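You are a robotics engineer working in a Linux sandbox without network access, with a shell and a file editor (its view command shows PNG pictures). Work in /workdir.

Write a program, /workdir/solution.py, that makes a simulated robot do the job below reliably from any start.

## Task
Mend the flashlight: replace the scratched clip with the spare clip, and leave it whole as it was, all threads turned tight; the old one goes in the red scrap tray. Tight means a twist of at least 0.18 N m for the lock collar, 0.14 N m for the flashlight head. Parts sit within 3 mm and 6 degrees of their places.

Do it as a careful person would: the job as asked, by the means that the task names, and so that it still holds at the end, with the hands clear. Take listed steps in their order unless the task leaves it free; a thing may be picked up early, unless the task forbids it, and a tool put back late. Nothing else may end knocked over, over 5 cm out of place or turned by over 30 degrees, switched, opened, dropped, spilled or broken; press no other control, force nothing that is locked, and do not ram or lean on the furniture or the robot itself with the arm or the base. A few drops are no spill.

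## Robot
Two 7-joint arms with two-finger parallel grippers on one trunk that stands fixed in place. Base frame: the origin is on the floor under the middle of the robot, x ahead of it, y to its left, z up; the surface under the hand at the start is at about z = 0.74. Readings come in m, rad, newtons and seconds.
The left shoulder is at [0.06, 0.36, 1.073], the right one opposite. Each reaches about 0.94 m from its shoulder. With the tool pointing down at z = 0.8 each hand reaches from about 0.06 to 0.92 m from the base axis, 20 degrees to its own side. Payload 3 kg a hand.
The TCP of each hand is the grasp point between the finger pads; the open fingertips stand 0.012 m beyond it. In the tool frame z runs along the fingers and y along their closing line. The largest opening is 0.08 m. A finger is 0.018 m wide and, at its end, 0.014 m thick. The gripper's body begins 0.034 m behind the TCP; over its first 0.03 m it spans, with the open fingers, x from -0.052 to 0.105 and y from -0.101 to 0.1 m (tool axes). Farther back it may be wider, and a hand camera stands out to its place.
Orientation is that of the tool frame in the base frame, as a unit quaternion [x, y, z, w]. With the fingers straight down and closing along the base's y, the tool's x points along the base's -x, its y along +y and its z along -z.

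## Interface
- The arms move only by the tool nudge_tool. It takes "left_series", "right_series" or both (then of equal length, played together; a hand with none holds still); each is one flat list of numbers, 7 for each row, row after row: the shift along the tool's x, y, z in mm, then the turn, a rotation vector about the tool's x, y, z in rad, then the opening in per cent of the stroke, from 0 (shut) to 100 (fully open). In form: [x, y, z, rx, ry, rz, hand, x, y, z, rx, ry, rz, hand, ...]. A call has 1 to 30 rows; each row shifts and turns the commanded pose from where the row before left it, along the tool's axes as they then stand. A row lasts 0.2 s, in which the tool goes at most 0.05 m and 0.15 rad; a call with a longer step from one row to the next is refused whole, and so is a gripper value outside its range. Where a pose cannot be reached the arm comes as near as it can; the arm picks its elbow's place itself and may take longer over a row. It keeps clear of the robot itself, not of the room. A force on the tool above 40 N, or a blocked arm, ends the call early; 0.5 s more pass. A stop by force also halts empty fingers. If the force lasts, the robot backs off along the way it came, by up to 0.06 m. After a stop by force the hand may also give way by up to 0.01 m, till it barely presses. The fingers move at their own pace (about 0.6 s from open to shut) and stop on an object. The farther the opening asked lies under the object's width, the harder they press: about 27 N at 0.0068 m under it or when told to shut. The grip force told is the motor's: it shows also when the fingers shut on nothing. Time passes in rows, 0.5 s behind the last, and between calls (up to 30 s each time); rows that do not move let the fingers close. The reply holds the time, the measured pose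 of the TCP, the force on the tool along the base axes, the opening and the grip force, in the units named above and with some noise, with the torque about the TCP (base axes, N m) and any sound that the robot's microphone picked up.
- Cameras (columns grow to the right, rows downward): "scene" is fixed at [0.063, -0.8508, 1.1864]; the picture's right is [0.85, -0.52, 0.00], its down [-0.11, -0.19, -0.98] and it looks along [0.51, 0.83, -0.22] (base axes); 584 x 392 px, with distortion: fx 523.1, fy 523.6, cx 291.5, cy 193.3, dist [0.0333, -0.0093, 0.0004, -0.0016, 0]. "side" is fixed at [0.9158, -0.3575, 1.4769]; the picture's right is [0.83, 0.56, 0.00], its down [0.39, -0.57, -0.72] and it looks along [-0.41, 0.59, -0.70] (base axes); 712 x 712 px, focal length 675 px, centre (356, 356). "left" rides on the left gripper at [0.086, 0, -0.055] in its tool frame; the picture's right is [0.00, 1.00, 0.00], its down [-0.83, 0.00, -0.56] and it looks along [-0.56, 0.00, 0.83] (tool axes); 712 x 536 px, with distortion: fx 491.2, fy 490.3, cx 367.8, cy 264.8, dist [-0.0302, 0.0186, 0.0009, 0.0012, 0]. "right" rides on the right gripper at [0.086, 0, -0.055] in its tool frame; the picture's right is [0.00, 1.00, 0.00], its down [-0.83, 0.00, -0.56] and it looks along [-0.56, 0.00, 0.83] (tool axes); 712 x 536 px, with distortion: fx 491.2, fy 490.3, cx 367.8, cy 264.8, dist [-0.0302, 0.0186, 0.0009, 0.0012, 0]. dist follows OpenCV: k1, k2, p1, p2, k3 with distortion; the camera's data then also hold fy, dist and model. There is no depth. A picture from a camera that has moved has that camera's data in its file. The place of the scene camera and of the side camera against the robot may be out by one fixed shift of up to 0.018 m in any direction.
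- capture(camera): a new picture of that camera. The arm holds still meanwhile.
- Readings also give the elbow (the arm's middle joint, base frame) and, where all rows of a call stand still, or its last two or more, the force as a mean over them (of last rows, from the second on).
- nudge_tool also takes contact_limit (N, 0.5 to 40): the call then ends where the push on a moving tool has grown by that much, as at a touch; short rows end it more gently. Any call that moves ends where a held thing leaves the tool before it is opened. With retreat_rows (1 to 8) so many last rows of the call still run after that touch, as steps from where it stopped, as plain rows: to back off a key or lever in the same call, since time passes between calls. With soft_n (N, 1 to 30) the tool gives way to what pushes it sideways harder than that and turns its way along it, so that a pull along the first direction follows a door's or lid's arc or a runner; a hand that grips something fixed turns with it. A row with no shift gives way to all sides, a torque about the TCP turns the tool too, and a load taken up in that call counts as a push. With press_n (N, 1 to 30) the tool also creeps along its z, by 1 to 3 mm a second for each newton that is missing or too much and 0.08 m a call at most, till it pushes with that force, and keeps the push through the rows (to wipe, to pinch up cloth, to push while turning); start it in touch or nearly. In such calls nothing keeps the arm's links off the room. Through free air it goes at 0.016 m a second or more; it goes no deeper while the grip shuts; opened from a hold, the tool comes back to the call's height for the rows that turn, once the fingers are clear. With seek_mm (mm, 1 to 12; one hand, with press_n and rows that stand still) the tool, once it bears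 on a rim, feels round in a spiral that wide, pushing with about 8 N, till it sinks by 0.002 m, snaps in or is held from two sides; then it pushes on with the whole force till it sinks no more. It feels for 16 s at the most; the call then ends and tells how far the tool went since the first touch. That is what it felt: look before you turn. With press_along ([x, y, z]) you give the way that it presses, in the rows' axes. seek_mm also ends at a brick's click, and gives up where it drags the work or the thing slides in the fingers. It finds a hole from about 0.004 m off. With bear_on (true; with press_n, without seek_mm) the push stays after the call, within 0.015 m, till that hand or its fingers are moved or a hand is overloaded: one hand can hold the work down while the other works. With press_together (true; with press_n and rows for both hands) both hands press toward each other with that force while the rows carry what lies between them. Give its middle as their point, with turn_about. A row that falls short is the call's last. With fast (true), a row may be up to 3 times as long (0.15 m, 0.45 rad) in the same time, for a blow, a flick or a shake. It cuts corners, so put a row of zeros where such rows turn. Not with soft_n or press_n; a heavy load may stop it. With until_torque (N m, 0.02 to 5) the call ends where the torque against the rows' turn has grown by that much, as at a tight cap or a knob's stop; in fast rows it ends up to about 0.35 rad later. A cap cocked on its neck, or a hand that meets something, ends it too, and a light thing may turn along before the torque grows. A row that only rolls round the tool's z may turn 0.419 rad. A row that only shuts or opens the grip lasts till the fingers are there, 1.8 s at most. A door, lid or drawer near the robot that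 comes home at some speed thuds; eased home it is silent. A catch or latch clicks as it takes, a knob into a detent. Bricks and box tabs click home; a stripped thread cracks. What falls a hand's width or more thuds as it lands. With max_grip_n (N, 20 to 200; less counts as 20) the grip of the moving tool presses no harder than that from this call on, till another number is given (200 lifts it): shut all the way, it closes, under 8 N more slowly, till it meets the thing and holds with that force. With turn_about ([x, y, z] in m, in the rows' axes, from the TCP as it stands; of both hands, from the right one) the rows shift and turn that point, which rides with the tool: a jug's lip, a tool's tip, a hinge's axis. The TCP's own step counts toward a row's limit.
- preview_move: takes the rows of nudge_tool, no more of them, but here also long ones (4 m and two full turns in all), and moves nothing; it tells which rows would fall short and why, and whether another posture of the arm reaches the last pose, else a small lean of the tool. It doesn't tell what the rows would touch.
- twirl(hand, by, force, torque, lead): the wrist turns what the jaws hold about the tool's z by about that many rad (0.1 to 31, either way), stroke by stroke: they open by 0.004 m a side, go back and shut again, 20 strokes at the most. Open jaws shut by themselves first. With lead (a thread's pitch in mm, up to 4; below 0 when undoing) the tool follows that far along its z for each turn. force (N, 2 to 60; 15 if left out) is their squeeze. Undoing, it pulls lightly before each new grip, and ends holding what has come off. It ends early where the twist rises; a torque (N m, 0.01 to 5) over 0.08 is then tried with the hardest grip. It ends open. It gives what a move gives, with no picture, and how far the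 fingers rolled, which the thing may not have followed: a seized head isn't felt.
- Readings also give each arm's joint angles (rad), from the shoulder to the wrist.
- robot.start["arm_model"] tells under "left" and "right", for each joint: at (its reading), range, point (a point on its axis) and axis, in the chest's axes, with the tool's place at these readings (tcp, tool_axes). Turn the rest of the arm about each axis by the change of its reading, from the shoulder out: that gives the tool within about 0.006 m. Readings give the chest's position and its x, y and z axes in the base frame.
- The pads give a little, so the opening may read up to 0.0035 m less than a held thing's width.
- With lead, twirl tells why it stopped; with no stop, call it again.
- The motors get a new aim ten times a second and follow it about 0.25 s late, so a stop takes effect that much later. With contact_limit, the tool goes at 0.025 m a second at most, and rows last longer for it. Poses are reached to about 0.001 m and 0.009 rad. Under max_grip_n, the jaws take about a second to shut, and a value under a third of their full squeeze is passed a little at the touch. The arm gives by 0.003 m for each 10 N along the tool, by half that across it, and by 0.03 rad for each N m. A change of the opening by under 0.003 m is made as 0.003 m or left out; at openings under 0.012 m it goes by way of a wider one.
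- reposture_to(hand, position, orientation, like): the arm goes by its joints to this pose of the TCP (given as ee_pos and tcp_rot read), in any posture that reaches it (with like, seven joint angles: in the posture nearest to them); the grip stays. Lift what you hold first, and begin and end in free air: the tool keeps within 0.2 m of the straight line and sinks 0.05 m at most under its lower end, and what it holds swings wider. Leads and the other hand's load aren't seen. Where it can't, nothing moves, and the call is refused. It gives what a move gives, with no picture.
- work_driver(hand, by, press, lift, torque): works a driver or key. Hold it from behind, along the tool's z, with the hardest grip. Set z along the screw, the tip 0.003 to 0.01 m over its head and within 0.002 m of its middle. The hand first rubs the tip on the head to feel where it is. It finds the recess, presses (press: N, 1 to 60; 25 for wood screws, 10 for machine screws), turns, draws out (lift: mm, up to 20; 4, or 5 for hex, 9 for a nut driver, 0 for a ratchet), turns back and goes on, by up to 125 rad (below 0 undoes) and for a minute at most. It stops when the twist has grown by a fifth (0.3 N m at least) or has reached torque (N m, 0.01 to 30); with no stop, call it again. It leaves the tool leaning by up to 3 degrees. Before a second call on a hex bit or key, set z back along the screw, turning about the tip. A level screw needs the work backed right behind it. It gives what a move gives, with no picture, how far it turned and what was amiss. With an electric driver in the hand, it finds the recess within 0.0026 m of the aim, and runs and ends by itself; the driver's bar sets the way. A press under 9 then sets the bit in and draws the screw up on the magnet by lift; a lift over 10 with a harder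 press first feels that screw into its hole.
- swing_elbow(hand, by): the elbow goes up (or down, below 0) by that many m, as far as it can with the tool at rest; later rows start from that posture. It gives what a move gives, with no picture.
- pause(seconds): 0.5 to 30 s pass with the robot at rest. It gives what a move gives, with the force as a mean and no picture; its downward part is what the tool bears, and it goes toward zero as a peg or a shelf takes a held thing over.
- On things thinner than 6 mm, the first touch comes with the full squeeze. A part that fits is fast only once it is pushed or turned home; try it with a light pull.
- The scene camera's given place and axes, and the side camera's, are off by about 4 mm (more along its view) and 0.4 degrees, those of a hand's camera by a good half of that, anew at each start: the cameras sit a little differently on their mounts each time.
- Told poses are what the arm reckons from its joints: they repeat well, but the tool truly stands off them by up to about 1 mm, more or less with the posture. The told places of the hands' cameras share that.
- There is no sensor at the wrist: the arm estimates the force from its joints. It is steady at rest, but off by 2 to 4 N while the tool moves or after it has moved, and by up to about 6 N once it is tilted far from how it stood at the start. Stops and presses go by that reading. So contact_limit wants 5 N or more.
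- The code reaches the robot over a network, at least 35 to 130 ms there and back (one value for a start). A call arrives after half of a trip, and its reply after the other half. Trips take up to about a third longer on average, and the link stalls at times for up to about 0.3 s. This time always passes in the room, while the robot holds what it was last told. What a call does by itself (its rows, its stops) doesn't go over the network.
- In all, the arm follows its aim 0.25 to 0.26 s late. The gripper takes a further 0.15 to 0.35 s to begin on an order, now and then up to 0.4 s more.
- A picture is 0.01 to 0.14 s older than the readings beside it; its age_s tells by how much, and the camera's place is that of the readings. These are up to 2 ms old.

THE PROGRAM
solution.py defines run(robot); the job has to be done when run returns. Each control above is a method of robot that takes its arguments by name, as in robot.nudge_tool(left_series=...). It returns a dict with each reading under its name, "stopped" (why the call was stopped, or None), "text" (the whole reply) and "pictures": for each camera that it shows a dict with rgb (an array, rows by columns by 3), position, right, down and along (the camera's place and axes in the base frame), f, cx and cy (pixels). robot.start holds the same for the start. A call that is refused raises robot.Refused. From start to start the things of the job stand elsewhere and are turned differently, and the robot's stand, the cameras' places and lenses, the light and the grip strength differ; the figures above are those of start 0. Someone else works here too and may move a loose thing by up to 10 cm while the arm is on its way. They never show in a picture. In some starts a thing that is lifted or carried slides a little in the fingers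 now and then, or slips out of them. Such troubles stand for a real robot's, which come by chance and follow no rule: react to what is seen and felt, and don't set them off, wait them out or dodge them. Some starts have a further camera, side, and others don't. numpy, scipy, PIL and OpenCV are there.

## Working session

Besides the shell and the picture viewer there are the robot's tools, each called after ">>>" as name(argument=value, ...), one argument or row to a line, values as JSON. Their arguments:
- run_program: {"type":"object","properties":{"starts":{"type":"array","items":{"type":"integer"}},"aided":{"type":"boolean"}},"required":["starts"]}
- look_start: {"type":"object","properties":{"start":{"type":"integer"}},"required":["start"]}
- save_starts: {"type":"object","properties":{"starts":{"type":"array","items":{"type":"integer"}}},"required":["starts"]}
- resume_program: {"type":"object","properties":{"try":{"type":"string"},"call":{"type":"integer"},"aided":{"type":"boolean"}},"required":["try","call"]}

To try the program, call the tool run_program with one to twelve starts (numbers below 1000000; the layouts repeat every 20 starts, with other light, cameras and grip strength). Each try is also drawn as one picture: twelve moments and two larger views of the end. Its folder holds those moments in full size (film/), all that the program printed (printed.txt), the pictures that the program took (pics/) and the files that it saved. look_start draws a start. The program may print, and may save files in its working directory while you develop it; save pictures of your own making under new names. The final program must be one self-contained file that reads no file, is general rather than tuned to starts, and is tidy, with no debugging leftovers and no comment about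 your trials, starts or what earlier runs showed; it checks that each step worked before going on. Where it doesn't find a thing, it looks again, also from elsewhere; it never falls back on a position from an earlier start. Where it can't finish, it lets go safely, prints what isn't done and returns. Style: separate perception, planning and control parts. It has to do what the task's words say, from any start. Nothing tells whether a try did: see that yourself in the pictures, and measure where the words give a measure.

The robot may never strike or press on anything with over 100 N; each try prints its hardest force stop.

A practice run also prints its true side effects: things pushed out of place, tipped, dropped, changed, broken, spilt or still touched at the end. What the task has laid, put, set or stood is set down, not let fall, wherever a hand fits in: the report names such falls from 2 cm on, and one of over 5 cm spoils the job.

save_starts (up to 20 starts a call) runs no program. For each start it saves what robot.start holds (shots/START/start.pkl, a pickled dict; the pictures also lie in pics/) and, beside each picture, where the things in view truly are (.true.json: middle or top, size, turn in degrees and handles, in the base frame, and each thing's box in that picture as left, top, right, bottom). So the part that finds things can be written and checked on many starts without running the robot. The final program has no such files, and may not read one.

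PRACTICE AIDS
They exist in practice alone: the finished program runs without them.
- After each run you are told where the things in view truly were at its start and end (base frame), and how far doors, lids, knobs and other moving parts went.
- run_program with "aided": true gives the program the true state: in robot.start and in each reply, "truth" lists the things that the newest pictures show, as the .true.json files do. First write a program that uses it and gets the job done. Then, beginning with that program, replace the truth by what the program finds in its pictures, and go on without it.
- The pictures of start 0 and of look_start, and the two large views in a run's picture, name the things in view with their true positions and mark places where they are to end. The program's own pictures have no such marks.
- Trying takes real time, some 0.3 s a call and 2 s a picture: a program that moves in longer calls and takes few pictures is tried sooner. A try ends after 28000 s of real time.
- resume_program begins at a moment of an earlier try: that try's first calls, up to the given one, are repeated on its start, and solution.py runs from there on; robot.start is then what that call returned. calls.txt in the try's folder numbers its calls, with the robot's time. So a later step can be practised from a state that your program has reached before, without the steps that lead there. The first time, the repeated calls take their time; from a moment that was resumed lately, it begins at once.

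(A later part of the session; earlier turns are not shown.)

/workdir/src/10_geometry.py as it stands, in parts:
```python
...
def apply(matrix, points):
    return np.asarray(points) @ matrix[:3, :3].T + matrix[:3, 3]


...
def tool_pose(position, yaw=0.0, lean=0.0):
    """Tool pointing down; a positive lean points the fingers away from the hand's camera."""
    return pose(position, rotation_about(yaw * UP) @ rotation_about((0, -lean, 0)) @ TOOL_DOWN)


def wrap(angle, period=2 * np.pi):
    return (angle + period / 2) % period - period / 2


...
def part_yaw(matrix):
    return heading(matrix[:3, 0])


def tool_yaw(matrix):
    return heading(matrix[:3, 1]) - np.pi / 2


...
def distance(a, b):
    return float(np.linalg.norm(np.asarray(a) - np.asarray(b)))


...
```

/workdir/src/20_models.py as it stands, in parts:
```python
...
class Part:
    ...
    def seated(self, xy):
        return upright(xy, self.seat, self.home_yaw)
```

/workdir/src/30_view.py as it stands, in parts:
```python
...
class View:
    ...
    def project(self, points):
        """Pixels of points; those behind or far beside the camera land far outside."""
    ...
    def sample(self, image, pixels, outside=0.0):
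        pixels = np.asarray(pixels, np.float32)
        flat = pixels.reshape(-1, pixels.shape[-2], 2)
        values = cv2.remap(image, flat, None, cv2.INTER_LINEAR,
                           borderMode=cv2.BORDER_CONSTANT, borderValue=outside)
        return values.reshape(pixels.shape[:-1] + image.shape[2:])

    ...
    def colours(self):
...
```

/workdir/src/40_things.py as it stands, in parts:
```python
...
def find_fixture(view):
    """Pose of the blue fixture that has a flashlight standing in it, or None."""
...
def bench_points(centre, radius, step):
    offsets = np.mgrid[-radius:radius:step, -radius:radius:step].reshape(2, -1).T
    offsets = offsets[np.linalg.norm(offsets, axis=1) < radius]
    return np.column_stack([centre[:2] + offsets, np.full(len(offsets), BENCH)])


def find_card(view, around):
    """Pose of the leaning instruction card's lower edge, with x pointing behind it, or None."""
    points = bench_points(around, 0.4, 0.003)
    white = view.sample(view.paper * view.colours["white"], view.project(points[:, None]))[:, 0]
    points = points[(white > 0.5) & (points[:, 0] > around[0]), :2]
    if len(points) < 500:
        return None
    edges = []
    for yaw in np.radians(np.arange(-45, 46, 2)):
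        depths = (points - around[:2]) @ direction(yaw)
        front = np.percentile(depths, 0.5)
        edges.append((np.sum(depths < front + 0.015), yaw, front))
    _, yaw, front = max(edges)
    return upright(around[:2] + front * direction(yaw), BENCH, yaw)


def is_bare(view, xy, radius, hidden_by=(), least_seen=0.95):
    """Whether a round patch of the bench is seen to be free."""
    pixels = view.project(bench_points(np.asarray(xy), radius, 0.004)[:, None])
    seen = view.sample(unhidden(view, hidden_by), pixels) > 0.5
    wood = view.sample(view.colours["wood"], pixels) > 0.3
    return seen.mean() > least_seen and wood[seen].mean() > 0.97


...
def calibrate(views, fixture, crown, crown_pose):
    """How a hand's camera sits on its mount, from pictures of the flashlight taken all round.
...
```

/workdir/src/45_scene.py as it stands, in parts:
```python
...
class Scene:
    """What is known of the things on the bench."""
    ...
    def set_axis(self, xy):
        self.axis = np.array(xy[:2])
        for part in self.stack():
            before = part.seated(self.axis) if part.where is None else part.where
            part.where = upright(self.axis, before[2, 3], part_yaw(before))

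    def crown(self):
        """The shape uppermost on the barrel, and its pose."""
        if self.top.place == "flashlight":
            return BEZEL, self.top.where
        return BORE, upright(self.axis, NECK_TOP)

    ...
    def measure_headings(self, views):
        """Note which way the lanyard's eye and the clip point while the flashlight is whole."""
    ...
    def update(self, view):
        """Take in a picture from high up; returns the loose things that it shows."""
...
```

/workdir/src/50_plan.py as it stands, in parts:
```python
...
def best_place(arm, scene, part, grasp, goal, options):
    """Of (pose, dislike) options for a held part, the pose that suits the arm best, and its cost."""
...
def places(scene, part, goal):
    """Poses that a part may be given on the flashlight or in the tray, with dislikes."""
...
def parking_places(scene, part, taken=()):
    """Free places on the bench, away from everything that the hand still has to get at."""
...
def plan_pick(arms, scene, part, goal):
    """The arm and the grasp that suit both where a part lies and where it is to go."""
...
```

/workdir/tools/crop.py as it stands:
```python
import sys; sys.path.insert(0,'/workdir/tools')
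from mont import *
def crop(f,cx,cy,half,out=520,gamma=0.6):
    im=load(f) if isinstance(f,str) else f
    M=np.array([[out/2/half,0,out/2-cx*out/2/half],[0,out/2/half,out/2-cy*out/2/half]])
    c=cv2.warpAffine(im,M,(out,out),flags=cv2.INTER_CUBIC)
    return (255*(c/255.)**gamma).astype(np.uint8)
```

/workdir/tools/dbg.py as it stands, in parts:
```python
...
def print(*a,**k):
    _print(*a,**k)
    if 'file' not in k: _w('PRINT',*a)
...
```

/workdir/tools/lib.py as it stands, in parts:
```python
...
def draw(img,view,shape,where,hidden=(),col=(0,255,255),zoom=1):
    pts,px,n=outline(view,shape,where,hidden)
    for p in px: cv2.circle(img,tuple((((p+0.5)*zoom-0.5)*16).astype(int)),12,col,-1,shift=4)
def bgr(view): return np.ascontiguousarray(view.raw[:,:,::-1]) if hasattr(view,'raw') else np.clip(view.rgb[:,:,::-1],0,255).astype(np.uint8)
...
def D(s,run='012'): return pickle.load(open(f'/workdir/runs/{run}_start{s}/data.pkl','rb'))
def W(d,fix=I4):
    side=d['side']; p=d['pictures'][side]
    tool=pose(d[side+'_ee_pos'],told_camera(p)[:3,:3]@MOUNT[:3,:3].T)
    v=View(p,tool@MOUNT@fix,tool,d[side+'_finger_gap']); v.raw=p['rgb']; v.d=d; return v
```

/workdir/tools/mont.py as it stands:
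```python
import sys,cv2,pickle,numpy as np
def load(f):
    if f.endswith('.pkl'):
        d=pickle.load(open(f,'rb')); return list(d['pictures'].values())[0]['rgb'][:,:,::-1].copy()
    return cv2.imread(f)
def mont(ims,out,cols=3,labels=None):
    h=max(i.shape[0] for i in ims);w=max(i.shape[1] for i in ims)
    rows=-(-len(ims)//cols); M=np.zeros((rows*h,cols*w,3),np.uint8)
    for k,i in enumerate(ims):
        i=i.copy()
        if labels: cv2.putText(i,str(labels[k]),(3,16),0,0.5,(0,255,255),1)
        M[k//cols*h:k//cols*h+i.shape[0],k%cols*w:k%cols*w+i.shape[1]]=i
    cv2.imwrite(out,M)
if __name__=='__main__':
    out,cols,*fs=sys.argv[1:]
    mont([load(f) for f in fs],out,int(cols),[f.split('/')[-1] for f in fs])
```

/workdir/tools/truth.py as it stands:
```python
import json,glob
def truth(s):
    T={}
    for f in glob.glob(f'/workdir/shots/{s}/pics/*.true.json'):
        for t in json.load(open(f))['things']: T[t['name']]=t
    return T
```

```bash
cd /workdir && cat src/60_arm.py src/70_job.py
```

```text
# ======================================================================================
# Control: one arm
# ======================================================================================

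CAMERA_MOUNT = pose((0.086, 0, -0.055), rotation_about((0, -0.5971, 0)) @ rotation_about(np.pi / 2 * UP))
FULL_OPENING = 0.08
ROW_TIME = 0.2
TOUCH = 6.0
STILL = np.zeros(6)


class Arm:
    """Moves one hand and keeps its readings."""

    def __init__(self, robot, side):
        self.robot, self.side = robot, side
        self.reading = robot.start
        chest = pose(robot.start["chest position"], np.transpose(robot.start["chest axes"]))
        self.shoulder = apply(chest, robot.start["arm_model"][side]["point"][0])
        self.handedness = 1 if side == "left" else -1
        self.mount, self.calibrated = CAMERA_MOUNT, False
        self.opening = self.gap

    @property
    def tool(self):
        rotation = Rotation.from_quat(self.reading[f"{self.side}_tcp_rot"]).as_matrix()
        return pose(self.reading[f"{self.side}_ee_pos"], rotation)

    @property
    def gap(self):
        return self.reading[f"{self.side}_finger_gap"]

    @property
    def twist(self):
        """The torque on the tool about the vertical; positive against tightening."""
        return self.reading[f"{self.side}_ft_torque"][2]

    def play(self, steps, **options):
        """Play rows of shift and turn along the tool's axes; tells why they were stopped, if so."""
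        hand = np.clip(100 * self.opening / FULL_OPENING, 0, 100)
        for first in range(0, len(steps), 30):
            series = [float(value) for step in steps[first:first + 30]
                      for value in (*np.divide(step[:3], MM), *step[3:], hand)]
            self.reading = self.robot.nudge_tool(**{f"{self.side}_series": series}, **options)
            if self.reading["stopped"]:
                break
        return self.reading["stopped"]

    def follow(self, path, rests=0, **options):
        """Go from where the tool stands through a list of closely spaced poses."""
        changes = [inverse(a) @ b for a, b in zip([self.tool, *path], path)]
        steps = [(*change[:3, 3], *rotation_vector(change)) for change in changes]
        return self.play(steps + [STILL] * rests, **options)

    def go(self, *waypoints, speed=0.15):
        """Move through waypoints in free air and come to rest."""
        path = []
        for start, end in zip([self.tool, *waypoints], waypoints):
            path += path_between(self, start, end, speed * ROW_TIME, 0.13)
        stopped = self.follow(path, rests=2)
        if stopped:
            raise Trouble(f"the {self.side} arm was stopped: {stopped}")
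        if distance(self.tool[:3, 3], waypoints[-1][:3, 3]) > 0.015:
            raise Trouble(f"the {self.side} arm fell short of its aim")

    def align(self, target):
        """Take out the small error that a longer move leaves."""
        for _ in range(4):
            if distance(self.tool[:3, 3], target[:3, 3]) < 0.00035 and turn_between(self.tool, target) < 0.008:
                return
            self.go(target, speed=0.05)

    def lift(self, height, speed=0.05):
        self.go(raised(self.tool, height), speed=speed)

    def lower(self, depth):
        """Go straight down until something is felt; tells whether it was."""
        count = int(depth / 0.005) + 1
        path = [raised(self.tool, -depth * step / count) for step in range(1, count + 1)]
        return bool(self.follow(path, contact_limit=TOUCH))

    def roll(self, angle, advance=0.0, **options):
        """Turn about the tool's axis, clockwise from above, and advance along it."""
        count = int(abs(angle) / 0.4) + 1
        return self.play([np.array([0, 0, advance, 0, 0, angle]) / count] * count, **options)

    def set_fingers(self, opening, **options):
        self.opening = opening
        self.play([STILL], **options)

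    def look(self):
        picture = self.robot.capture(camera=self.side)["pictures"][self.side]
        tool = pose(self.tool[:3, 3], told_camera(picture)[:3, :3] @ CAMERA_MOUNT[:3, :3].T)
        return View(picture, tool @ self.mount, tool, self.gap)
# ======================================================================================
# Control: the job
# ======================================================================================

ATTEMPTS = 6
STROKE_ROLLS = (-2.4, 0.74)
TIGHT_TWIST = 0.38
FIRST_STATIONS = ((0, 0.57, 0.04), (0, 0.57, 0.35), (1, 0.57, -0.3), (1, 0.38, -0.1), (0, 0.38, 0.25))
SURVEY_STATIONS = ((-0.09, -0.03, 0), (-0.07, -0.2, 0), (-0.07, 0.12, 0), (-0.2, -0.03, 0),
                   (0, -0.16, 60), (0, 0.1, -60))


class Job:
    """Carries the parts about, checking each step and trying it again where it failed."""

    def __init__(self, robot):
        self.scene = Scene()
        self.arms = [Arm(robot, "left"), Arm(robot, "right")]
        self.arm = self.held = self.grasp = None

    # ---- Moving and looking ----

    def travel(self, target):
        if self.scene.fixture is None:
            waypoints = [raised(self.arm.tool, max(1.05 - self.arm.tool[2, 3], 0)), target]
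        else:
            points = hand_points(self.arm.gap, self.held, self.grasp)
            waypoints = route(self.arm, target, points, obstacles(self.scene))
        self.arm.go(*waypoints, speed=0.12 if self.held else 0.2)

    def stand_aside(self):
        self.travel(tool_pose((0.4, 0.42 * self.arm.handedness, 1.12)))

    def use(self, arm):
        if arm is not self.arm:
            self.stand_aside()
            self.arm = arm
        if self.scene.fixture is not None and not arm.calibrated:
            self.calibrate()

    def look(self):
        view = self.arm.look()
        if self.held:
            self.held.where = view.tool @ inverse(self.grasp)
        return view

    def look_down_on(self, point, yaw):
        self.travel(within_reach(self.arm, tool_pose(point + 0.055 * UP, yaw)))
        return self.look()

    def find_flashlight(self):
        self.arm = self.arms[1]
        for index, x, y in FIRST_STATIONS:
            self.use(self.arms[index])
            self.travel(tool_pose((x, y, 1.12), 0, -0.25))
            view = self.look()
            fixture = find_fixture(view)
            if fixture is not None:
                self.scene.fixture = fixture
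                self.scene.set_axis(fixture[:, 3])
                self.scene.update(view)
                self.arms.sort(key=lambda arm: distance(arm.shoulder, fixture[:3, 3]))
                self.use(self.arms[0])
                return
        raise Trouble("the flashlight was not found")

    def calibrate(self):
        """Look at the flashlight from all round, to learn how the camera sits on the hand."""
        arm, scene = self.arm, self.scene
        for rise in (0.0, 0.02, 0.04):
            crown, crown_pose = scene.crown()
            summit = apply(crown_pose, crown.points)[:, 2].max() + rise
            views = []
            for roll, height in ((1.2, 0.07), (0, 0.035), (-1.2, 0.07), (-2.4, 0.035)):
                station = tool_pose((*scene.axis, summit + height), yaw_for_roll(arm, scene.axis, roll))
                self.travel(within_reach(arm, station))
                views.append(self.look())
            change, fixture, crown_pose, support = calibrate(views, scene.fixture, crown, crown_pose)
            if support > 0.65:
                arm.mount = arm.mount @ change
                for view in views:
                    view.camera = view.camera @ change
                scene.fixture = fixture
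                scene.set_axis(crown_pose[:, 3])
                if crown is BORE or scene.measure_headings(views):
                    arm.calibrated = True
                    return
        raise Trouble("the flashlight could not be measured")

    def survey(self, *wanted):
        """Look over the bench from high up, from further places until all that is wanted is seen."""
        missing = set(wanted)
        for x, y, yaw in SURVEY_STATIONS:
            station = tool_pose((*(self.scene.axis + (x, y)), 1.115), np.radians(yaw), -0.25)
            self.travel(within_reach(self.arm, station))
            missing -= set(self.scene.update(self.look()))
            if not missing:
                return
        raise Trouble("something is not to be seen on the bench")

    def inspect(self, part, yaw):
        """Measure a part from close by, where it is believed to be."""
        scene = self.scene
        if part.place != "flashlight":
            summit = apply(part.where, part.body.points)[:, 2].max()
            if not scene.find_part(self.look_down_on(np.array([*part.where[:2, 3], summit]), yaw), part):
                raise Trouble(f"the {part.name} is no longer where it was")
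            return
        crown, crown_pose = scene.crown()
        view = self.look_down_on(apply(crown_pose, (0, 0, crown.points[:, 2].max())), yaw)
        if not scene.measure_axis(view):
            raise Trouble("the flashlight does not look as it should")
        if part is not scene.old and part is not scene.top:
            where = scene.measure_seated(view, part)
            if where is None:
                part.place = "lost"
                raise Trouble(f"the {part.name} is not seen on the flashlight")
            part.where = where

    # ---- Taking ----

    def holds(self, part):
        return abs(self.arm.gap - part.width) < 0.004

    def close_on(self, part, grasp, **options):
        """Come down round a part and shut the fingers on it."""
        arm, target = self.arm, part.where @ grasp
        arm.opening = part.width + 2 * FINGER_ROOM
        self.travel(raised(target, HOVER))
        if arm.lower(arm.tool[2, 3] - target[2, 3] - 0.002):
            raise Trouble(f"the fingers met something on their way to the {part.name}")
        arm.align(target)
        arm.set_fingers(0, **options)
        if not self.holds(part):
            raise Trouble(f"the fingers did not close on the {part.name}")

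    def take(self, part, goal):
        scene = self.scene
        self.survey(*([part] if part.place in ("peg", "bench") else []), *([TRAY] if goal == "tray" else []))
        if part is scene.top and part.place == "flashlight":
            return self.unscrew()
        for _ in range(3):
            others = [arm for arm in self.arms if arm is not self.arm]
            arm, grasp = plan_pick([self.arm, *others], scene, part, goal)
            self.use(arm)
            expected = part.where
            self.inspect(part, tool_yaw(expected @ grasp))
            if distance(part.where[:3, 3], expected[:3, 3]) < 0.01 and turn_between(part.where, expected) < 0.15:
                break
        else:
            raise Trouble(f"the {part.name} keeps changing its place")
        self.close_on(part, grasp, max_grip_n=200)
        clear = {"flashlight": NECK_TOP, "peg": PEG_SEAT + 0.007}.get(part.place, part.where[2, 3]) + 0.012
        self.held, self.grasp, part.place = part, grasp, "hand"
        arm.lift(clear - part.where[2, 3])

    # ---- Putting ----

    def check_load(self):
        """Make sure that the part is still held, and see how it now sits in the fingers."""
        part = self.held
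        if not self.holds(part):
            raise Trouble(f"the {part.name} slipped out")
        view = self.look()
        grasp, support = self.scene.measure_grasp(view, part, self.grasp)
        if support > GOOD_FIT:
            self.grasp = grasp
            part.where = view.tool @ inverse(grasp)
        return view

    def land(self, where, place, short=0.003, beyond=0.006):
        """Lower the held part until it stands at its place, and let go."""
        arm, part, target = self.arm, self.held, where @ self.grasp
        touched = arm.lower(arm.tool[2, 3] - target[2, 3] + beyond)
        if not self.holds(part):
            raise Trouble(f"the {part.name} slipped out")
        if not touched:
            raise Trouble(f"nothing bears the {part.name}")
        if arm.tool[2, 3] - target[2, 3] > short:
            raise Trouble(f"the {part.name} met something above its place")
        part.where, part.place = arm.tool @ inverse(self.grasp), place
        self.held = None
        arm.set_fingers(arm.gap + 2 * FINGER_ROOM)
        arm.lift(HOVER, speed=0.08)

    def choose_place(self, goal, options):
        where, _ = best_place(self.arm, self.scene, self.held, self.grasp, goal, options)
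        if where is None:
            raise Trouble(f"the hand finds no way to put the {self.held.name} on the {goal}")
        return where

    def put_on_bench(self, part):
        taken = []
        for _ in range(4):
            where = self.choose_place("bench", parking_places(self.scene, part, taken))
            self.travel(raised(where @ self.grasp, 0.06))
            view = self.check_load()
            if is_bare(view, where[:2, 3], 0.028, self.scene.covers(), least_seen=0.3):
                self.travel(raised(where @ self.grasp, 0.04))
                return self.land(where, "bench", short=0.006)
            taken.append(where[:2, 3])
        raise Trouble("there is no free place on the bench")

    def put_in_tray(self, part):
        scene = self.scene
        for _ in range(4):
            expected = scene.tray
            where = self.choose_place("tray", places(scene, part, "tray"))
            self.travel(raised(where @ self.grasp, 0.09))
            if not scene.find_tray(self.check_load()):
                self.survey(TRAY)
            elif distance(scene.tray[:2, 3], expected[:2, 3]) < 0.004:
                self.travel(raised(where @ self.grasp, 0.05))
                return self.land(where, "tray", short=0.012, beyond=0.012)
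        raise Trouble("the tray keeps changing its place")

    def put_on_flashlight(self, part):
        arm, scene = self.arm, self.scene
        where = self.choose_place("flashlight", places(scene, part, "flashlight"))
        over = raised(where, NECK_TOP - part.seat)
        hover = raised(over @ self.grasp, 0.065)
        aside = -0.025 * np.sign(hover[:3, 1] @ (hover[:3, 3] - arm.shoulder)) * hover[:3, 1]
        self.travel(shifted(hover, aside))
        if not scene.measure_axis(self.check_load()):
            raise Trouble("the neck of the barrel is not seen")
        over[:2, 3] = where[:2, 3] = scene.axis
        arm.go(raised(over @ self.grasp, 0.065), raised(over @ self.grasp, 0.03), speed=0.08)
        if arm.lower(0.026):
            raise Trouble(f"the {part.name} met something above the neck")
        arm.align(raised(over @ self.grasp, 0.003))
        self.check_load()
        arm.align(raised(over @ self.grasp, 0.003))
        yaw = tool_yaw(arm.tool)
        self.land(raised(where, THREAD_LENGTH if part is scene.top else 0), "flashlight", short=0.0025)
        self.inspect(part, yaw)

    # ---- The thread ----

    def grip_top(self, undo, **options):
        """Take the top with the wrist wound up for a stroke."""
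        top = self.scene.top
        roll = STROKE_ROLLS[(self.arm.handedness > 0) != undo]
        yaw = yaw_for_roll(self.arm, self.scene.axis, roll)
        self.inspect(top, yaw)
        grasp = tool_pose((top.tips + FINGERTIP) * UP, yaw - part_yaw(top.where))
        self.close_on(top, grasp, **options)
        return grasp

    def regrip(self, angle):
        """Let go of the top, roll the wrist by angle and take it again."""
        arm, top = self.arm, self.scene.top
        before = arm.tool
        arm.set_fingers(top.width + 2 * FINGER_ROOM)
        if arm.roll(angle):
            raise Trouble("the wrist was stopped")
        arm.play([STILL])
        arm.align(tool_pose((*self.scene.axis, before[2, 3]), tool_yaw(before) - angle))
        arm.set_fingers(0)
        if not self.holds(top):
            raise Trouble("the fingers did not close on the top")

    def unscrew(self):
        arm, scene, top = self.arm, self.scene, self.scene.top
        grasp = self.grip_top(True, max_grip_n=200)
        for stroke in range(1, 17):
            if arm.roll(-np.pi, -THREAD_PITCH / 2):
                raise Trouble("the top does not turn")
            if stroke * THREAD_PITCH / 2 > THREAD_LENGTH * 1.1 and self.comes_off():
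                self.held, self.grasp, top.place = top, grasp, "hand"
                arm.lift(0.012)
                return
            self.regrip(np.pi)
        raise Trouble("the top does not come off")

    def comes_off(self):
        """Lift the top a little: while its thread still holds, the barrel rises with it."""
        arm, scene = self.arm, self.scene
        arm.lift(0.008, speed=0.02)
        view = self.look()
        covers = [(TOP, upright(scene.axis, view.tool[2, 3] - scene.top.tips - FINGERTIP))]
        supports = [fit_pose(view, GRIP, raised(scene.grip.where, rise), (0.0005, 0.0005, 0.0005, 0, 0, 0),
                             covers + [(LANYARD, raised(scene.lanyard.where, rise))], reach=5)[1]
                    for rise in (0, 0.008)]
        if supports[0] > max(supports[1], 0.3):
            return True
        arm.lift(-0.008, speed=0.02)
        return False

    def mean_twist(self, readings=5):
        total = 0.0
        for _ in range(readings):
            self.arm.play([STILL])
            total += self.arm.twist
        return total / readings

    def tighten(self, rest):
        """Creep on until the top resists firmly; tells whether it did."""
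        arm = self.arm
        for _ in range(45):
            arm.roll(0.012)
            if arm.twist - rest > TIGHT_TWIST - 0.1 and self.mean_twist() - rest > TIGHT_TWIST:
                return True
        return False

    def screw_on(self):
        arm, top = self.arm, self.scene.top
        self.grip_top(False, max_grip_n=22)
        rest = self.mean_twist()
        arm.lift(-0.001)
        for _ in range(14):
            start = tool_yaw(arm.tool)
            if arm.roll(np.pi, THREAD_PITCH / 2, until_torque=0.25) and self.tighten(rest):
                arm.set_fingers(top.width + 2 * FINGER_ROOM)
                arm.lift(HOVER)
                top.where = top.seated(self.scene.axis)
                return
            self.regrip(-((start - tool_yaw(arm.tool) + 0.5) % (2 * np.pi) - 0.5))
        raise Trouble("the top does not get tight")

    # ---- Whole steps ----

    def search(self, part):
        """Find a part that left the fingers."""
        part.place = "bench"
        self.survey(part)

    def arrived(self, part, goal):
        if part.place != goal or goal != "flashlight" or part is self.scene.top:
            return part.place == goal
        askew = 0 if part.is_round else abs(wrap(part_yaw(part.where) - part.home_yaw - np.radians(1.5)))
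        return abs(part.where[2, 3] - part.seat) < 0.002 and askew < np.radians(3)

    def back_off(self):
        """After a step that failed: note a part that is gone, and rise clear."""
        arm = self.arm
        if self.held and not self.holds(self.held):
            self.held.place, self.held = "lost", None
        if not self.held:
            arm.set_fingers(min(max(arm.gap, 0.042) + 2 * FINGER_ROOM, 0.06))
        arm.lift(max(min(0.06, 1.0 - arm.tool[2, 3]), 0))

    def move(self, part, goal):
        put = {"bench": self.put_on_bench, "tray": self.put_in_tray, "flashlight": self.put_on_flashlight}[goal]
        for _ in range(ATTEMPTS):
            try:
                if part.place == "lost":
                    self.search(part)
                if part.place != "hand" and not self.arrived(part, goal):
                    self.take(part, goal)
                if part.place == "hand":
                    put(part)
                if self.arrived(part, goal):
                    return
            except Trouble as trouble:
                print(f"Trying again: {trouble}.")
                self.back_off()
        raise Trouble(f"the {part.name} could not be put on the {goal}")

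    def steps(self):
        scene = self.scene
        return [
            ("find the flashlight", self.find_flashlight),
            ("take off the top", lambda: self.move(scene.top, "bench")),
            ("take off the lanyard ring", lambda: self.move(scene.lanyard, "bench")),
            ("take off the grip ring", lambda: self.move(scene.grip, "bench")),
            ("lay the scratched clip in the tray", lambda: self.move(scene.old, "tray")),
            ("fit the spare clip", lambda: self.move(scene.spare, "flashlight")),
            ("put back the grip ring", lambda: self.move(scene.grip, "flashlight")),
            ("put back the lanyard ring", lambda: self.move(scene.lanyard, "flashlight")),
            ("put back the top", lambda: self.move(scene.top, "flashlight")),
            ("screw the top tight", self.screw_on),
            ("look the work over", self.survey),
        ]


def run(robot):
    job = Job(robot)
    steps = job.steps()
    for index, (_, step) in enumerate(steps):
        try:
            step()
        except (Trouble, robot.Refused) as trouble:
            print(f"Stopped: {trouble}. Not done: {'; '.join(name for name, _ in steps[index:])}.")
            return
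    print("The flashlight is mended.")
```

```bash
cd /workdir && cat tools/dbg.py tools/lib.py tools/build.sh; ls runs; cat runs/013_start0/log.txt; cat runs/013_start0/printed.txt
```

```text
# ---- development logging ----
import pickle as _pickle, traceback as _tb, sys as _sys
_log=open('log.txt','w'); _n=[0]; _T={}; _job=[None]; _calls=[0]
def _w(*a): print(*a,file=_log,flush=True)
def _p(m): return '[%s] y%.1f t%.1f'%(' '.join('%.1f'%v for v in m[:3,3]*1000),np.degrees(part_yaw(m)),np.degrees(tilt(m)))
def _t(m): return '[%s] y%.1f l%.1f'%(' '.join('%.1f'%v for v in m[:3,3]*1000),np.degrees(wrap(tool_yaw(m))),np.degrees(np.arccos(np.clip(-m[2,2],-1,1))))
def _who(): return '<'.join(f.name for f in _tb.extract_stack()[::-1] if f.name[0] not in '_<' and f.name not in('play','follow','run','move','main','look'))[:50]
class _Robot:
    def __init__(s,r): s._r=r; s.start=r.start; s.Refused=r.Refused
    def nudge_tool(s,**k):
        r=s._r.nudge_tool(**k); _calls[0]+=1; side='left' if 'left_series' in k else 'right'
        m=pose(r[side+'_ee_pos'],Rotation.from_quat(r[side+'_tcp_rot']).as_matrix())
        extra=[l for l in r['text'].split('\n') if not l.startswith(('left','right','clock','chest','truth','stopped'))]
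        _w('#%d t%.0f'%(_calls[0],r['clock']),side[0],_who(),_t(m),'gap%.1f'%(r[side+'_finger_gap']*1000),'Fz',r[side+'_ft_force'][2],'Tz',r[side+'_ft_torque'][2],'STOP '+r['stopped'] if r['stopped'] else '',extra or '')
        return r
    def capture(s,**k):
        r=s._r.capture(**k); _calls[0]+=1; _T.clear(); _T.update({t['name']:t for t in r.get('truth',[])}); s._pic=r['pictures'][k['camera']]; return r
def _wrap(cls,name,show):
    f=getattr(cls,name) if not isinstance(cls,dict) else cls[name]
    def _g(*a,**k):
        r=f(*a,**k); _w('     ',name,show(r,*a)); return r
    setattr(cls,name,_g) if not isinstance(cls,dict) else cls.__setitem__(name,_g)
def _seen(view,arm):
    _n[0]+=1; j=_job[0]
    st={k:v for k,v in vars(j.scene).items() if isinstance(v,np.ndarray)}
    pic=dict(arm.robot._pic); pic['rgb']=cv2.imencode('.png',pic['rgb'])[1]
    _pickle.dump(dict(pic=pic,camera=view.camera,tool=view.tool,gap=view.gap,scene=st,parts=[(p.place,p.where,p.home_yaw) for p in j.scene.parts],grasp=j.grasp,truth=dict(_T)),open('v%03d.pkl'%_n[0],'wb'))
    return 'v%03d #%d %s '%(_n[0],_calls[0],_who())+'; '.join('%s %s y%s t%s'%(n,t['centre'],t['yaw'],t.get('tilt')) for n,t in _T.items() if j.held and 'centre' in t and (n==j.held.name or j.held.name=='top' and 'head' in n))
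_wrap(Arm,'look',_seen)
_wrap(Scene,'measure_grasp',lambda r,s,v,p,g:'%s sup %.2f change mm %s deg %s -> %s'%(p.name,r[1],((inverse(r[0])-inverse(g))[:3,3]*1000).round(1),np.degrees(rotation_vector(inverse(r[0])@g)).round(1),_p(v.tool@inverse(r[0]))))
_wrap(Scene,'measure_axis',lambda r,s,v:(r,(s.axis*1000).round(1)))
_wrap(Scene,'measure_seated',lambda r,s,v,p:(p.name,r is not None and _p(r)))
_wrap(Scene,'measure_headings',lambda r,s,v:(r,np.degrees([s.lanyard.home_yaw,s.old.home_yaw]).round(1)))
_wrap(Scene,'find_part',lambda r,s,v,p:(p.name,r and _p(p.where)))
_wrap(Scene,'find_tray',lambda r,s,v:r and _p(s.tray))
_wrap(globals(),'calibrate',lambda r,*a:((r[0][:3,3]*1000).round(1),(rotation_vector(r[0])*1000).round(1),round(r[3],2)))
_wrap(globals(),'plan_pick',lambda r,a,s,p,g:(p.name,r[0].side,_t(r[1])))
_wrap(Job,'comes_off',lambda r,*a:r)
_wrap(Job,'mean_twist',lambda r,*a:round(r,2))
_print=print
def print(*a,**k):
    _print(*a,**k)
    if 'file' not in k: _w('PRINT',*a)
_init=Job.__init__
def _i(s,r): _job[0]=s; _init(s,r)
Job.__init__=_i
_run=run
def run(robot): _run(_Robot(robot))
import glob,pickle,sys
sys.path.insert(0,'/workdir/tools')
exec(''.join(open(f).read() for f in sorted(glob.glob('/workdir/src/[1-9]*.py'))))
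from mont import mont
from truth import truth
def draw(img,view,shape,where,hidden=(),col=(0,255,255),zoom=1):
    pts,px,n=outline(view,shape,where,hidden)
    for p in px: cv2.circle(img,tuple((((p+0.5)*zoom-0.5)*16).astype(int)),12,col,-1,shift=4)
def bgr(view): return np.ascontiguousarray(view.raw[:,:,::-1]) if hasattr(view,'raw') else np.clip(view.rgb[:,:,::-1],0,255).astype(np.uint8)
from crop import crop
MOUNT=pose((0.086,0,-0.055),Rotation.from_matrix(np.column_stack([(0,1,0),(-0.8269,0,-0.5623),(-0.5623,0,0.8269)])).as_matrix())
I4=np.eye(4)
def V(f,side='left',fix=I4):
    d=pickle.load(open(f if f.endswith('pkl') else f'/workdir/runs/{f}.pkl','rb')); p=d['pictures'][side]
    tool=pose(d[side+'_ee_pos'],told_camera(p)[:3,:3]@MOUNT[:3,:3].T)
    v=View(p,tool@MOUNT@fix,tool,d[side+'_finger_gap']); v.raw=p['rgb']; v.d=d; return v
def overlay(v,items,half=120,centre=None,out=520):
    c=v.project(items[0][1][None,:3,3])[0] if centre is None else np.array(centre,float)
    im=crop(bgr(v),c[0],c[1],half,out); k=out/2/half
    for it in items:
        pts,px,n=outline(v,it[0],it[1],it[2] if len(it)>2 else ())
        for p in px: cv2.circle(im,tuple((((p-c)*k+out/2)*16).astype(int)),16,(0,255,255),-1,shift=4)
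    return im
def D(s,run='012'): return pickle.load(open(f'/workdir/runs/{run}_start{s}/data.pkl','rb'))
def W(d,fix=I4):
    side=d['side']; p=d['pictures'][side]
    tool=pose(d[side+'_ee_pos'],told_camera(p)[:3,:3]@MOUNT[:3,:3].T)
    v=View(p,tool@MOUNT@fix,tool,d[side+'_finger_gap']); v.raw=p['rgb']; v.d=d; return v
#!/bin/bash
# build.sh [extra files...] : concatenates src into solution.py
cd /workdir; python3 - "$@" <<'P'
import glob,sys
open('solution.py','w').write('\n\n\n'.join(open(f).read().strip('\n') for f in sorted(glob.glob('src/[1-9]*.py'))+sys.argv[1:])+'\n')
P
python3 -m py_compile solution.py && wc -l solution.py
002_start3
003_start0
004_start0
005_start0
005_start1
005_start2
005_start20
005_start4
005_start40
005_start5
005_start6
006_start0
007_start0
008_start0
009_start0
010_start0
011_start0
012_start0
012_start1
012_start2
012_start3
012_start4
012_start5
012_start6
012_start7
012_start8
012_start9
013_start0
#1 t3 r nudge_tool<go<travel<stand_aside<use<find_flashlig [399.9 -420.6 1119.9] y0.0 l0.1 gap80.0 Fz 0.2 Tz 0.03  
#2 t6 l nudge_tool<go<travel<find_flashlight [570.0 40.3 1119.5] y-0.1 l14.3 gap80.0 Fz 0.3 Tz -0.27  
      look v001 #3 find_flashlight 
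Traceback (most recent call last):
  File "solution.py", line 1455, in run
    def run(robot): _run(_Robot(robot))
                    ~~~~^^^^^^^^^^^^^^^
  File "solution.py", line 1401, in run
    step()
    ~~~~^^
  File "solution.py", line 1081, in find_flashlight
    self.scene.update(view)
    ~~~~~~~~~~~~~~~~~^^^^^^
  File "solution.py", line 705, in update
    card = find_card(view, self.fixture[:3, 3])
  File "solution.py", line 534, in find_card
    white = view.sample(view.paper * view.colours["white"], view.project(points[:, None]))[:, 0]
            ~~~~~~~~~~~^^^^^^^^^^^^^^^^^^^^^^^^^^^^^^^^^^^^^^^^^^^^^^^^^^^^^^^^^^^^^^^^^^^
  File "solution.py", line 277, in sample
    values = cv2.remap(image, flat, None, cv2.INTER_LINEAR,
cv2.error: OpenCV(4.12.0) /io/opencv/modules/imgproc/src/imgwarp.cpp:1713: error: (-215:Assertion failed) dst.cols < SHRT_MAX && dst.rows < SHRT_MAX && src.cols < SHRT_MAX && src.rows < SHRT_MAX in function 'remap'
```

```bash
cd /workdir && python3 - <<'P'
import re
f='src/40_things.py'; s=open(f).read()
s=s.replace('''    points = bench_points(around, 0.4, 0.003)
    white = view.sample(view.paper * view.colours["white"], view.project(points[:, None]))[:, 0]
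''','''    points = bench_points(around, 0.4, 0.005)
    white = view.sample(view.paper * view.colours["white"], view.project(points))
''').replace("if len(points) < 500:","if len(points) < 200:")
s=s.replace("pixels = view.project(bench_points(np.asarray(xy), radius, 0.004)[:, None])","pixels = view.project(bench_points(np.asarray(xy), radius, 0.004))")
open(f,'w').write(s)
P
cat > tools/t7.py <<'P'
from lib import *
import time
fixes=pickle.load(open('/workdir/view/fixes.pkl','rb'))
class FakeArm:
    def __init__(s,side): s.side=side; s.handedness=1 if side=='left' else -1; s.shoulder=np.array([.06,.36*s.handedness,1.073]); s.tool=tool_pose((.57,.04,1.12))
ims=[]
for s in range(10):
    d=D(s); print(s,list(d) if s==0 else '')
    v=W(d['over'],fixes[s]); sc=Scene(); t0=time.process_time()
    sc.fixture=find_fixture(v); sc.set_axis(sc.fixture[:,3]); seen=sc.update(v)
    print(' seen',[getattr(p,'name','tray') for p in seen],'card',None if sc.card is None else ((sc.card[:2,3]-sc.axis).round(3),round(np.degrees(part_yaw(sc.card)))),'%.1fs'%(time.process_time()-t0))
    views=[W(d['cal%d'%i],fixes[s]) for i in range(4)]
    ch,fx,cp,sup=calibrate(views,sc.fixture,*sc.crown()); sc.set_axis(cp[:,3])
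    for w in views: w.camera=w.camera@ch
    t0=time.process_time(); ok=sc.measure_headings(views); print(' head',ok,np.degrees([sc.lanyard.home_yaw,sc.old.home_yaw]).round(1),'%.1fs'%(time.process_time()-t0))
    arms=[FakeArm('left'),FakeArm('right')]; arms.sort(key=lambda a:distance(a.shoulder,sc.fixture[:3,3]))
    im=bgr(v).copy()
    for part,goal in ((sc.top,'bench'),(sc.lanyard,'bench'),(sc.grip,'bench'),(sc.old,'tray'),(sc.spare,'flashlight'),(sc.grip,'flashlight'),(sc.lanyard,'flashlight'),(sc.top,'flashlight')):
        t0=time.process_time()
        try:
            arm,g=plan_pick(arms,sc,part,goal); part.place='hand'
            opts=parking_places(sc,part) if goal=='bench' else places(sc,part,goal)
            w,c=best_place(arm,sc,part,g,goal,opts)
            print('  ',part.name,goal,arm.side,'yaw %.0f lean %.0f'%(np.degrees(wrap(tool_yaw(g))),np.degrees(np.arccos(-g[2,2]))),None if w is None else (w[:2,3]-sc.axis).round(3),'cost %.2f'%c,'%.1fs'%(time.process_time()-t0))
            part.where=w; part.place=goal
            if goal!='flashlight': draw(im,v,part.body,w)
        except Trouble as e: print('  ',e); part.place=goal; part.where=part.seated(sc.axis)
    if sc.card is not None:
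        a,b=v.project(apply(sc.card,[(0,-.2,0),(0,.2,0)])).astype(int); cv2.line(im,tuple(a),tuple(b),(255,0,255),2)
    ims.append(cv2.resize(im,None,fx=.5,fy=.5,interpolation=cv2.INTER_AREA))
cv2.imwrite('/workdir/view/t7.png',np.vstack([np.hstack(ims[:5]),np.hstack(ims[5:])]))
P
cd tools && python3 t7.py
```

```text
0 ['first', 'over', 'cal0', 'cal1', 'cal2', 'cal3', 'front', 'truth']
 seen ['spare clip', 'tray'] card (array([ 0.116, -0.002]), -1) 0.6s
 head True [ 0.3 -0.3] 0.4s
   top bench left yaw 15 lean 0 [0.   0.11] cost 0.66 0.1s
   lanyard ring bench left yaw 62 lean 0 [-0.117  0.067] cost 0.81 0.1s
   grip ring bench left yaw 15 lean 0 [-0.08   0.139] cost 1.76 0.1s
   scratched clip tray left yaw 0 lean 30 [-0.117 -0.149] cost 3.37 2.3s
   spare clip flashlight left yaw 30 lean 0 [0. 0.] cost 0.00 0.1s
   grip ring flashlight left yaw 15 lean 0 [0. 0.] cost 0.00 0.1s
   lanyard ring flashlight left yaw 62 lean 0 [0. 0.] cost 0.00 0.0s
   top flashlight left yaw 45 lean 0 [0. 0.] cost 0.00 0.1s
1 
 seen ['spare clip', 'tray'] card (array([ 0.146, -0.018]), -7) 0.6s
 head True [0.4 0.3] 0.5s
   top bench left yaw 15 lean 0 [0.028 0.106] cost 0.66 0.1s
   lanyard ring bench left yaw 62 lean 0 [-0.095  0.095] cost 0.86 0.0s
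   grip ring bench left yaw 15 lean 0 [-0.041  0.155] cost 1.86 0.1s
   scratched clip tray left yaw 0 lean 20 [-0.092 -0.089] cost 4.67 1.7s
   spare clip flashlight right yaw 0 lean 18 [0. 0.] cost 0.00 0.1s
   grip ring flashlight left yaw 0 lean 0 [0. 0.] cost 0.00 0.1s
   lanyard ring flashlight left yaw 62 lean 0 [0. 0.] cost 0.30 0.0s
   top flashlight left yaw 45 lean 0 [0. 0.] cost 0.00 0.1s
2 
 seen ['spare clip', 'tray'] card (array([ 0.172, -0.059]), -19) 0.6s
 head True [ 0.6 -0.3] 0.5s
   top bench left yaw 15 lean 0 [0.028 0.106] cost 0.66 0.1s
   lanyard ring bench left yaw 62 lean 0 [-0.095  0.055] cost 0.66 0.1s
   grip ring bench left yaw 15 lean 0 [-0.08   0.139] cost 1.39 0.1s
   scratched clip tray left yaw 0 lean 30 [-0.117 -0.15 ] cost 3.37 1.0s
   spare clip flashlight left yaw 160 lean 12 [0. 0.] cost 0.77 0.0s
   grip ring flashlight left yaw 15 lean 0 [0. 0.] cost 0.00 0.0s
   lanyard ring flashlight left yaw 62 lean 0 [0. 0.] cost 0.00 0.0s
   top flashlight left yaw 45 lean 0 [0. 0.] cost 0.00 0.0s
3 
 seen ['spare clip', 'tray'] card (array([ 0.139, -0.007]), -3) 0.6s
 head True [0.4 1. ] 0.5s
   top bench left yaw 15 lean 0 [0.028 0.106] cost 0.66 0.1s
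   lanyard ring bench left yaw 62 lean 0 [-0.095  0.055] cost 0.66 0.1s
   grip ring bench left yaw 15 lean 0 [-0.08   0.139] cost 1.39 0.1s
   scratched clip tray left yaw 0 lean 30 [-0.117 -0.15 ] cost 3.37 1.8s
   spare clip flashlight right yaw -160 lean 12 [0. 0.] cost 0.14 0.1s
   grip ring flashlight left yaw 15 lean 0 [0. 0.] cost 0.00 0.1s
   lanyard ring flashlight left yaw 62 lean 0 [0. 0.] cost 0.30 0.0s
   top flashlight left yaw 30 lean 0 [0. 0.] cost 0.00 0.1s
4 
 seen ['spare clip', 'tray'] card (array([0.16 , 0.014]), 5) 0.6s
 head True [0. 0.] 0.5s
   top bench right yaw -15 lean 0 [-0.113 -0.113] cost 2.67 0.1s
   lanyard ring bench right yaw 90 lean 0 [-0.068  0.117] cost 2.89 0.1s
   grip ring bench right yaw -15 lean 0 [-0.041 -0.155] cost 5.10 0.2s
   scratched clip tray right yaw 0 lean 20 [-0.112  0.009] cost 4.80 1.8s
   spare clip flashlight right yaw 0 lean 0 [0. 0.] cost 0.00 0.0s
   grip ring flashlight right yaw -45 lean 0 [0. 0.] cost 0.00 0.1s
   lanyard ring flashlight right yaw 75 lean 10 [0. 0.] cost 0.00 0.0s
   top flashlight right yaw -15 lean 0 [0. 0.] cost 0.10 0.2s
5 
 seen ['spare clip', 'tray'] card (array([0.226, 0.012]), 3) 0.5s
 head True [-0.3  0.5] 0.5s
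   top bench left yaw 0 lean 0 [0.028 0.106] cost 0.66 0.1s
   lanyard ring bench left yaw -90 lean 0 [-0.068  0.117] cost 0.92 0.1s
   grip ring bench left yaw 0 lean 0 [-0.139  0.08 ] cost 1.84 0.1s
   scratched clip tray left yaw 0 lean 20 [-0.099 -0.089] cost 4.13 1.8s
   spare clip flashlight right yaw 15 lean 18 [0. 0.] cost 0.00 0.0s
   grip ring flashlight left yaw 0 lean 0 [0. 0.] cost 0.14 0.2s
   lanyard ring flashlight left yaw -90 lean 0 [0. 0.] cost 0.20 0.0s
   top flashlight left yaw 30 lean 0 [0. 0.] cost 0.42 0.1s
6 
 seen ['spare clip', 'tray'] card (array([0.166, 0.003]), 1) 0.6s
 head True [1.  0.4] 0.5s
   top bench left yaw 0 lean 0 [-0.068  0.117] cost 0.81 0.1s
   lanyard ring bench left yaw -90 lean 0 [-0.155  0.041] cost 0.96 0.0s
   grip ring bench left yaw 0 lean 0 [0.041 0.155] cost 1.30 0.1s
   scratched clip tray right yaw 15 lean 30 [ 0.097 -0.02 ] cost 7.52 2.2s
   spare clip flashlight left yaw -180 lean 0 [0. 0.] cost 0.00 0.1s
   grip ring flashlight left yaw 15 lean 0 [0. 0.] cost 0.00 0.1s
   lanyard ring flashlight left yaw -90 lean 0 [0. 0.] cost 0.00 0.0s
   top flashlight left yaw 75 lean 0 [0. 0.] cost 0.00 0.1s
7 
 seen ['spare clip', 'tray'] card (array([ 0.209, -0.004]), -1) 0.5s
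 head True [0.1 0.2] 0.4s
   top bench left yaw 15 lean 0 [0.055 0.095] cost 0.66 0.1s
   lanyard ring bench left yaw 62 lean 0 [-0.078  0.078] cost 0.66 0.1s
   grip ring bench left yaw 15 lean 0 [-0.041  0.155] cost 1.39 0.1s
   scratched clip tray left yaw 0 lean 30 [-0.117 -0.149] cost 3.37 1.7s
   spare clip flashlight left yaw -15 lean 25 [0. 0.] cost 0.00 0.0s
   grip ring flashlight left yaw 75 lean 0 [0. 0.] cost 0.00 0.1s
   lanyard ring flashlight left yaw 62 lean 0 [0. 0.] cost 0.00 0.0s
   top flashlight left yaw 30 lean 0 [0. 0.] cost 0.00 0.1s
8 
 seen ['spare clip', 'tray'] card (array([0.184, 0.063]), 19) 0.6s
 head True [0.2 0.4] 0.5s
   top bench left yaw 0 lean 0 [0.028 0.106] cost 0.66 0.1s
   lanyard ring bench left yaw -90 lean 0 [-0.095  0.055] cost 0.66 0.1s
   grip ring bench left yaw 0 lean 0 [-0.08   0.139] cost 1.39 0.1s
   scratched clip tray left yaw 0 lean 30 [-0.117 -0.15 ] cost 3.37 2.0s
   spare clip flashlight right yaw 0 lean 6 [0. 0.] cost 0.04 0.1s
   grip ring flashlight left yaw 0 lean 0 [0. 0.] cost 0.15 0.2s
   lanyard ring flashlight left yaw -90 lean 0 [0. 0.] cost 0.22 0.0s
   top flashlight left yaw 15 lean 0 [0. 0.] cost 0.45 0.1s
9 
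 seen ['spare clip', 'tray'] card (array([0.155, 0.014]), 5) 0.6s
 head True [ 0.1 -0.4] 0.4s
   top bench left yaw 15 lean 0 [0.028 0.106] cost 0.66 0.1s
   lanyard ring bench left yaw 62 lean 0 [-0.095  0.055] cost 0.66 0.1s
   grip ring bench left yaw 15 lean 0 [-0.08   0.139] cost 1.39 0.1s
   scratched clip tray left yaw 0 lean 30 [-0.118 -0.149] cost 3.37 1.1s
   spare clip flashlight left yaw -160 lean 25 [0. 0.] cost 0.00 0.0s
   grip ring flashlight left yaw 15 lean 0 [0. 0.] cost 0.00 0.1s
   lanyard ring flashlight left yaw 62 lean 0 [0. 0.] cost 0.00 0.0s
   top flashlight left yaw 15 lean 0 [0. 0.] cost 0.00 0.1s
```

View /workdir/view/t7.png

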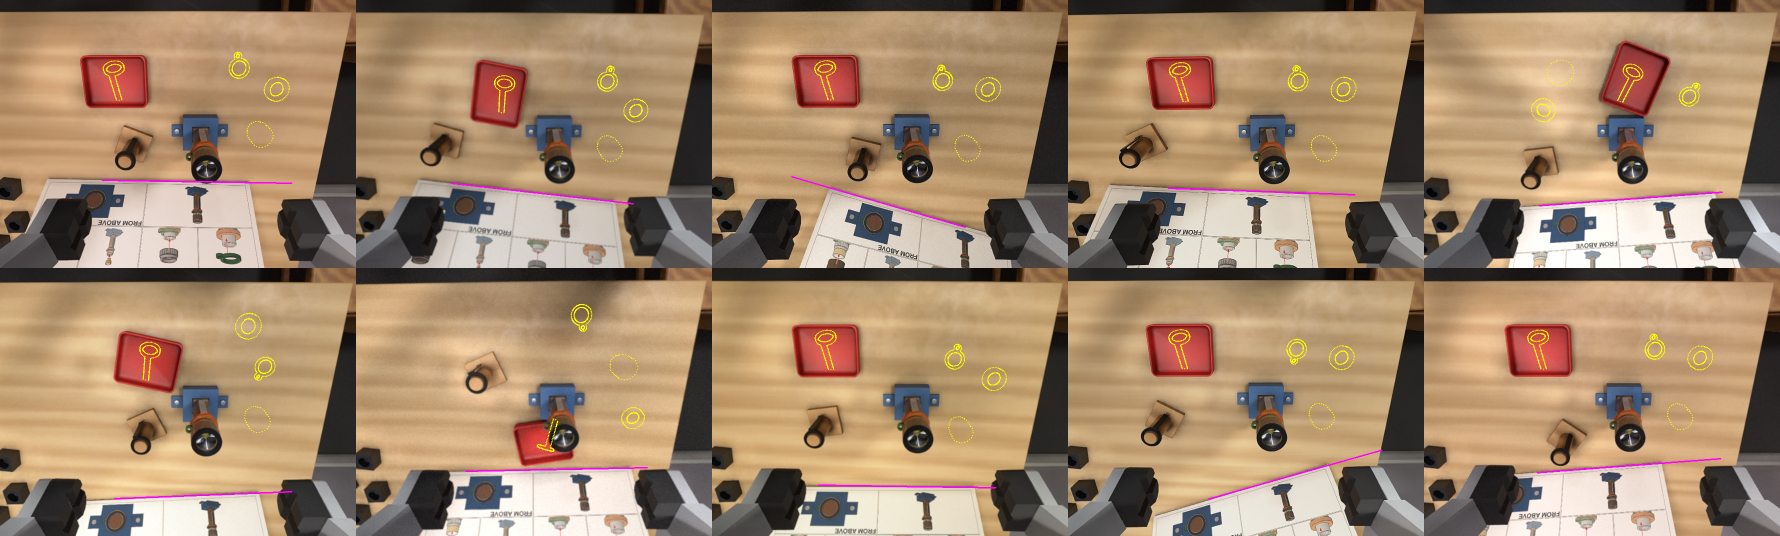

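```bash
cd /workdir && tools/build.sh tools/dbg.py
```

```text
1455 solution.py
```

>>> run_program(
  starts=[0],
  aided=true,
)

```text
start 0: the program ran to its end; ended at 212 s after 126 calls; force stops 1, the hardest at 56 N; side effects: grip ring is still touched; picture: runs/014_start0/film.png
truly, at the start (base frame, m): flashlight barrel middle [0.705, 0.17, 0.809], turned -90.0 degrees; spare clip middle [0.731, 0.042, 0.79], turned -112.0 degrees; grip ring middle [0.705, 0.17, 0.853], turned -90.0 degrees; lanyard ring middle [0.705, 0.165, 0.86], turned -90.0 degrees; lamp module middle [0.705, 0.17, 0.879], turned -90.0 degrees; lock collar middle [0.705, 0.17, 0.871], turned -90.0 degrees; flashlight head middle [0.705, 0.17, 0.887], turned -90.0 degrees; scratched clip middle [0.703, 0.17, 0.819], turned -90.0 degrees; red scrap tray top [0.61, 0.02, 0.744], turned -90.0 degrees; scrap tray middle [0.61, 0.02, 0.752], turned -90.0 degrees; clip peg middle [0.733, 0.041, 0.781], turned -112.0 degrees; plinth middle [0.83, -0.225, 0.754], turned -97.0 degrees
truly, at the end (base frame, m): flashlight barrel middle [0.705, 0.17, 0.809], turned -90.0 degrees; spare clip middle [0.731, 0.042, 0.79], turned -112.0 degrees; grip ring middle [0.706, 0.011, 0.865], turned -89.0 degrees; lanyard ring middle [0.55, 0.206, 0.743], turned -90.0 degrees; lamp module middle [0.705, 0.279, 0.756], turned -29.0 degrees; lock collar middle [0.705, 0.28, 0.748], turned -29.0 degrees; flashlight head middle [0.705, 0.28, 0.765], turned -28.0 degrees; scratched clip middle [0.703, 0.17, 0.819], turned -90.0 degrees; red scrap tray top [0.61, 0.02, 0.744], turned -90.0 degrees; clip peg middle [0.733, 0.041, 0.781], turned -112.0 degrees; scrap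 tray middle [0.61, 0.02, 0.752], turned -90.0 degrees; leaflet middle [0.911, 0.063, 0.873], turned -91.0 degrees; plinth middle [0.83, -0.225, 0.754], turned -97.0 degrees; plinth middle [0.915, -0.225, 0.754], turned -88.0 degrees; plinth middle [0.815, -0.295, 0.754], turned -86.0 degrees; plinth middle [0.895, -0.295, 0.754], turned -81.0 degrees
Trying again: the left arm was stopped: stopped in row 13 (left hand): the force on the tool passed its limit at 56 N (the readings are from after the stop); the commanded pose is now the measured one.
Trying again: the left arm fell short of its aim.
Stopped: the left arm fell short of its aim. Not done: take off the grip ring; lay the scratched clip in the tray; fit the spare clip; put back the grip ring; put back the lanyard ring; put back the top; screw the top tight; look the work over.
```

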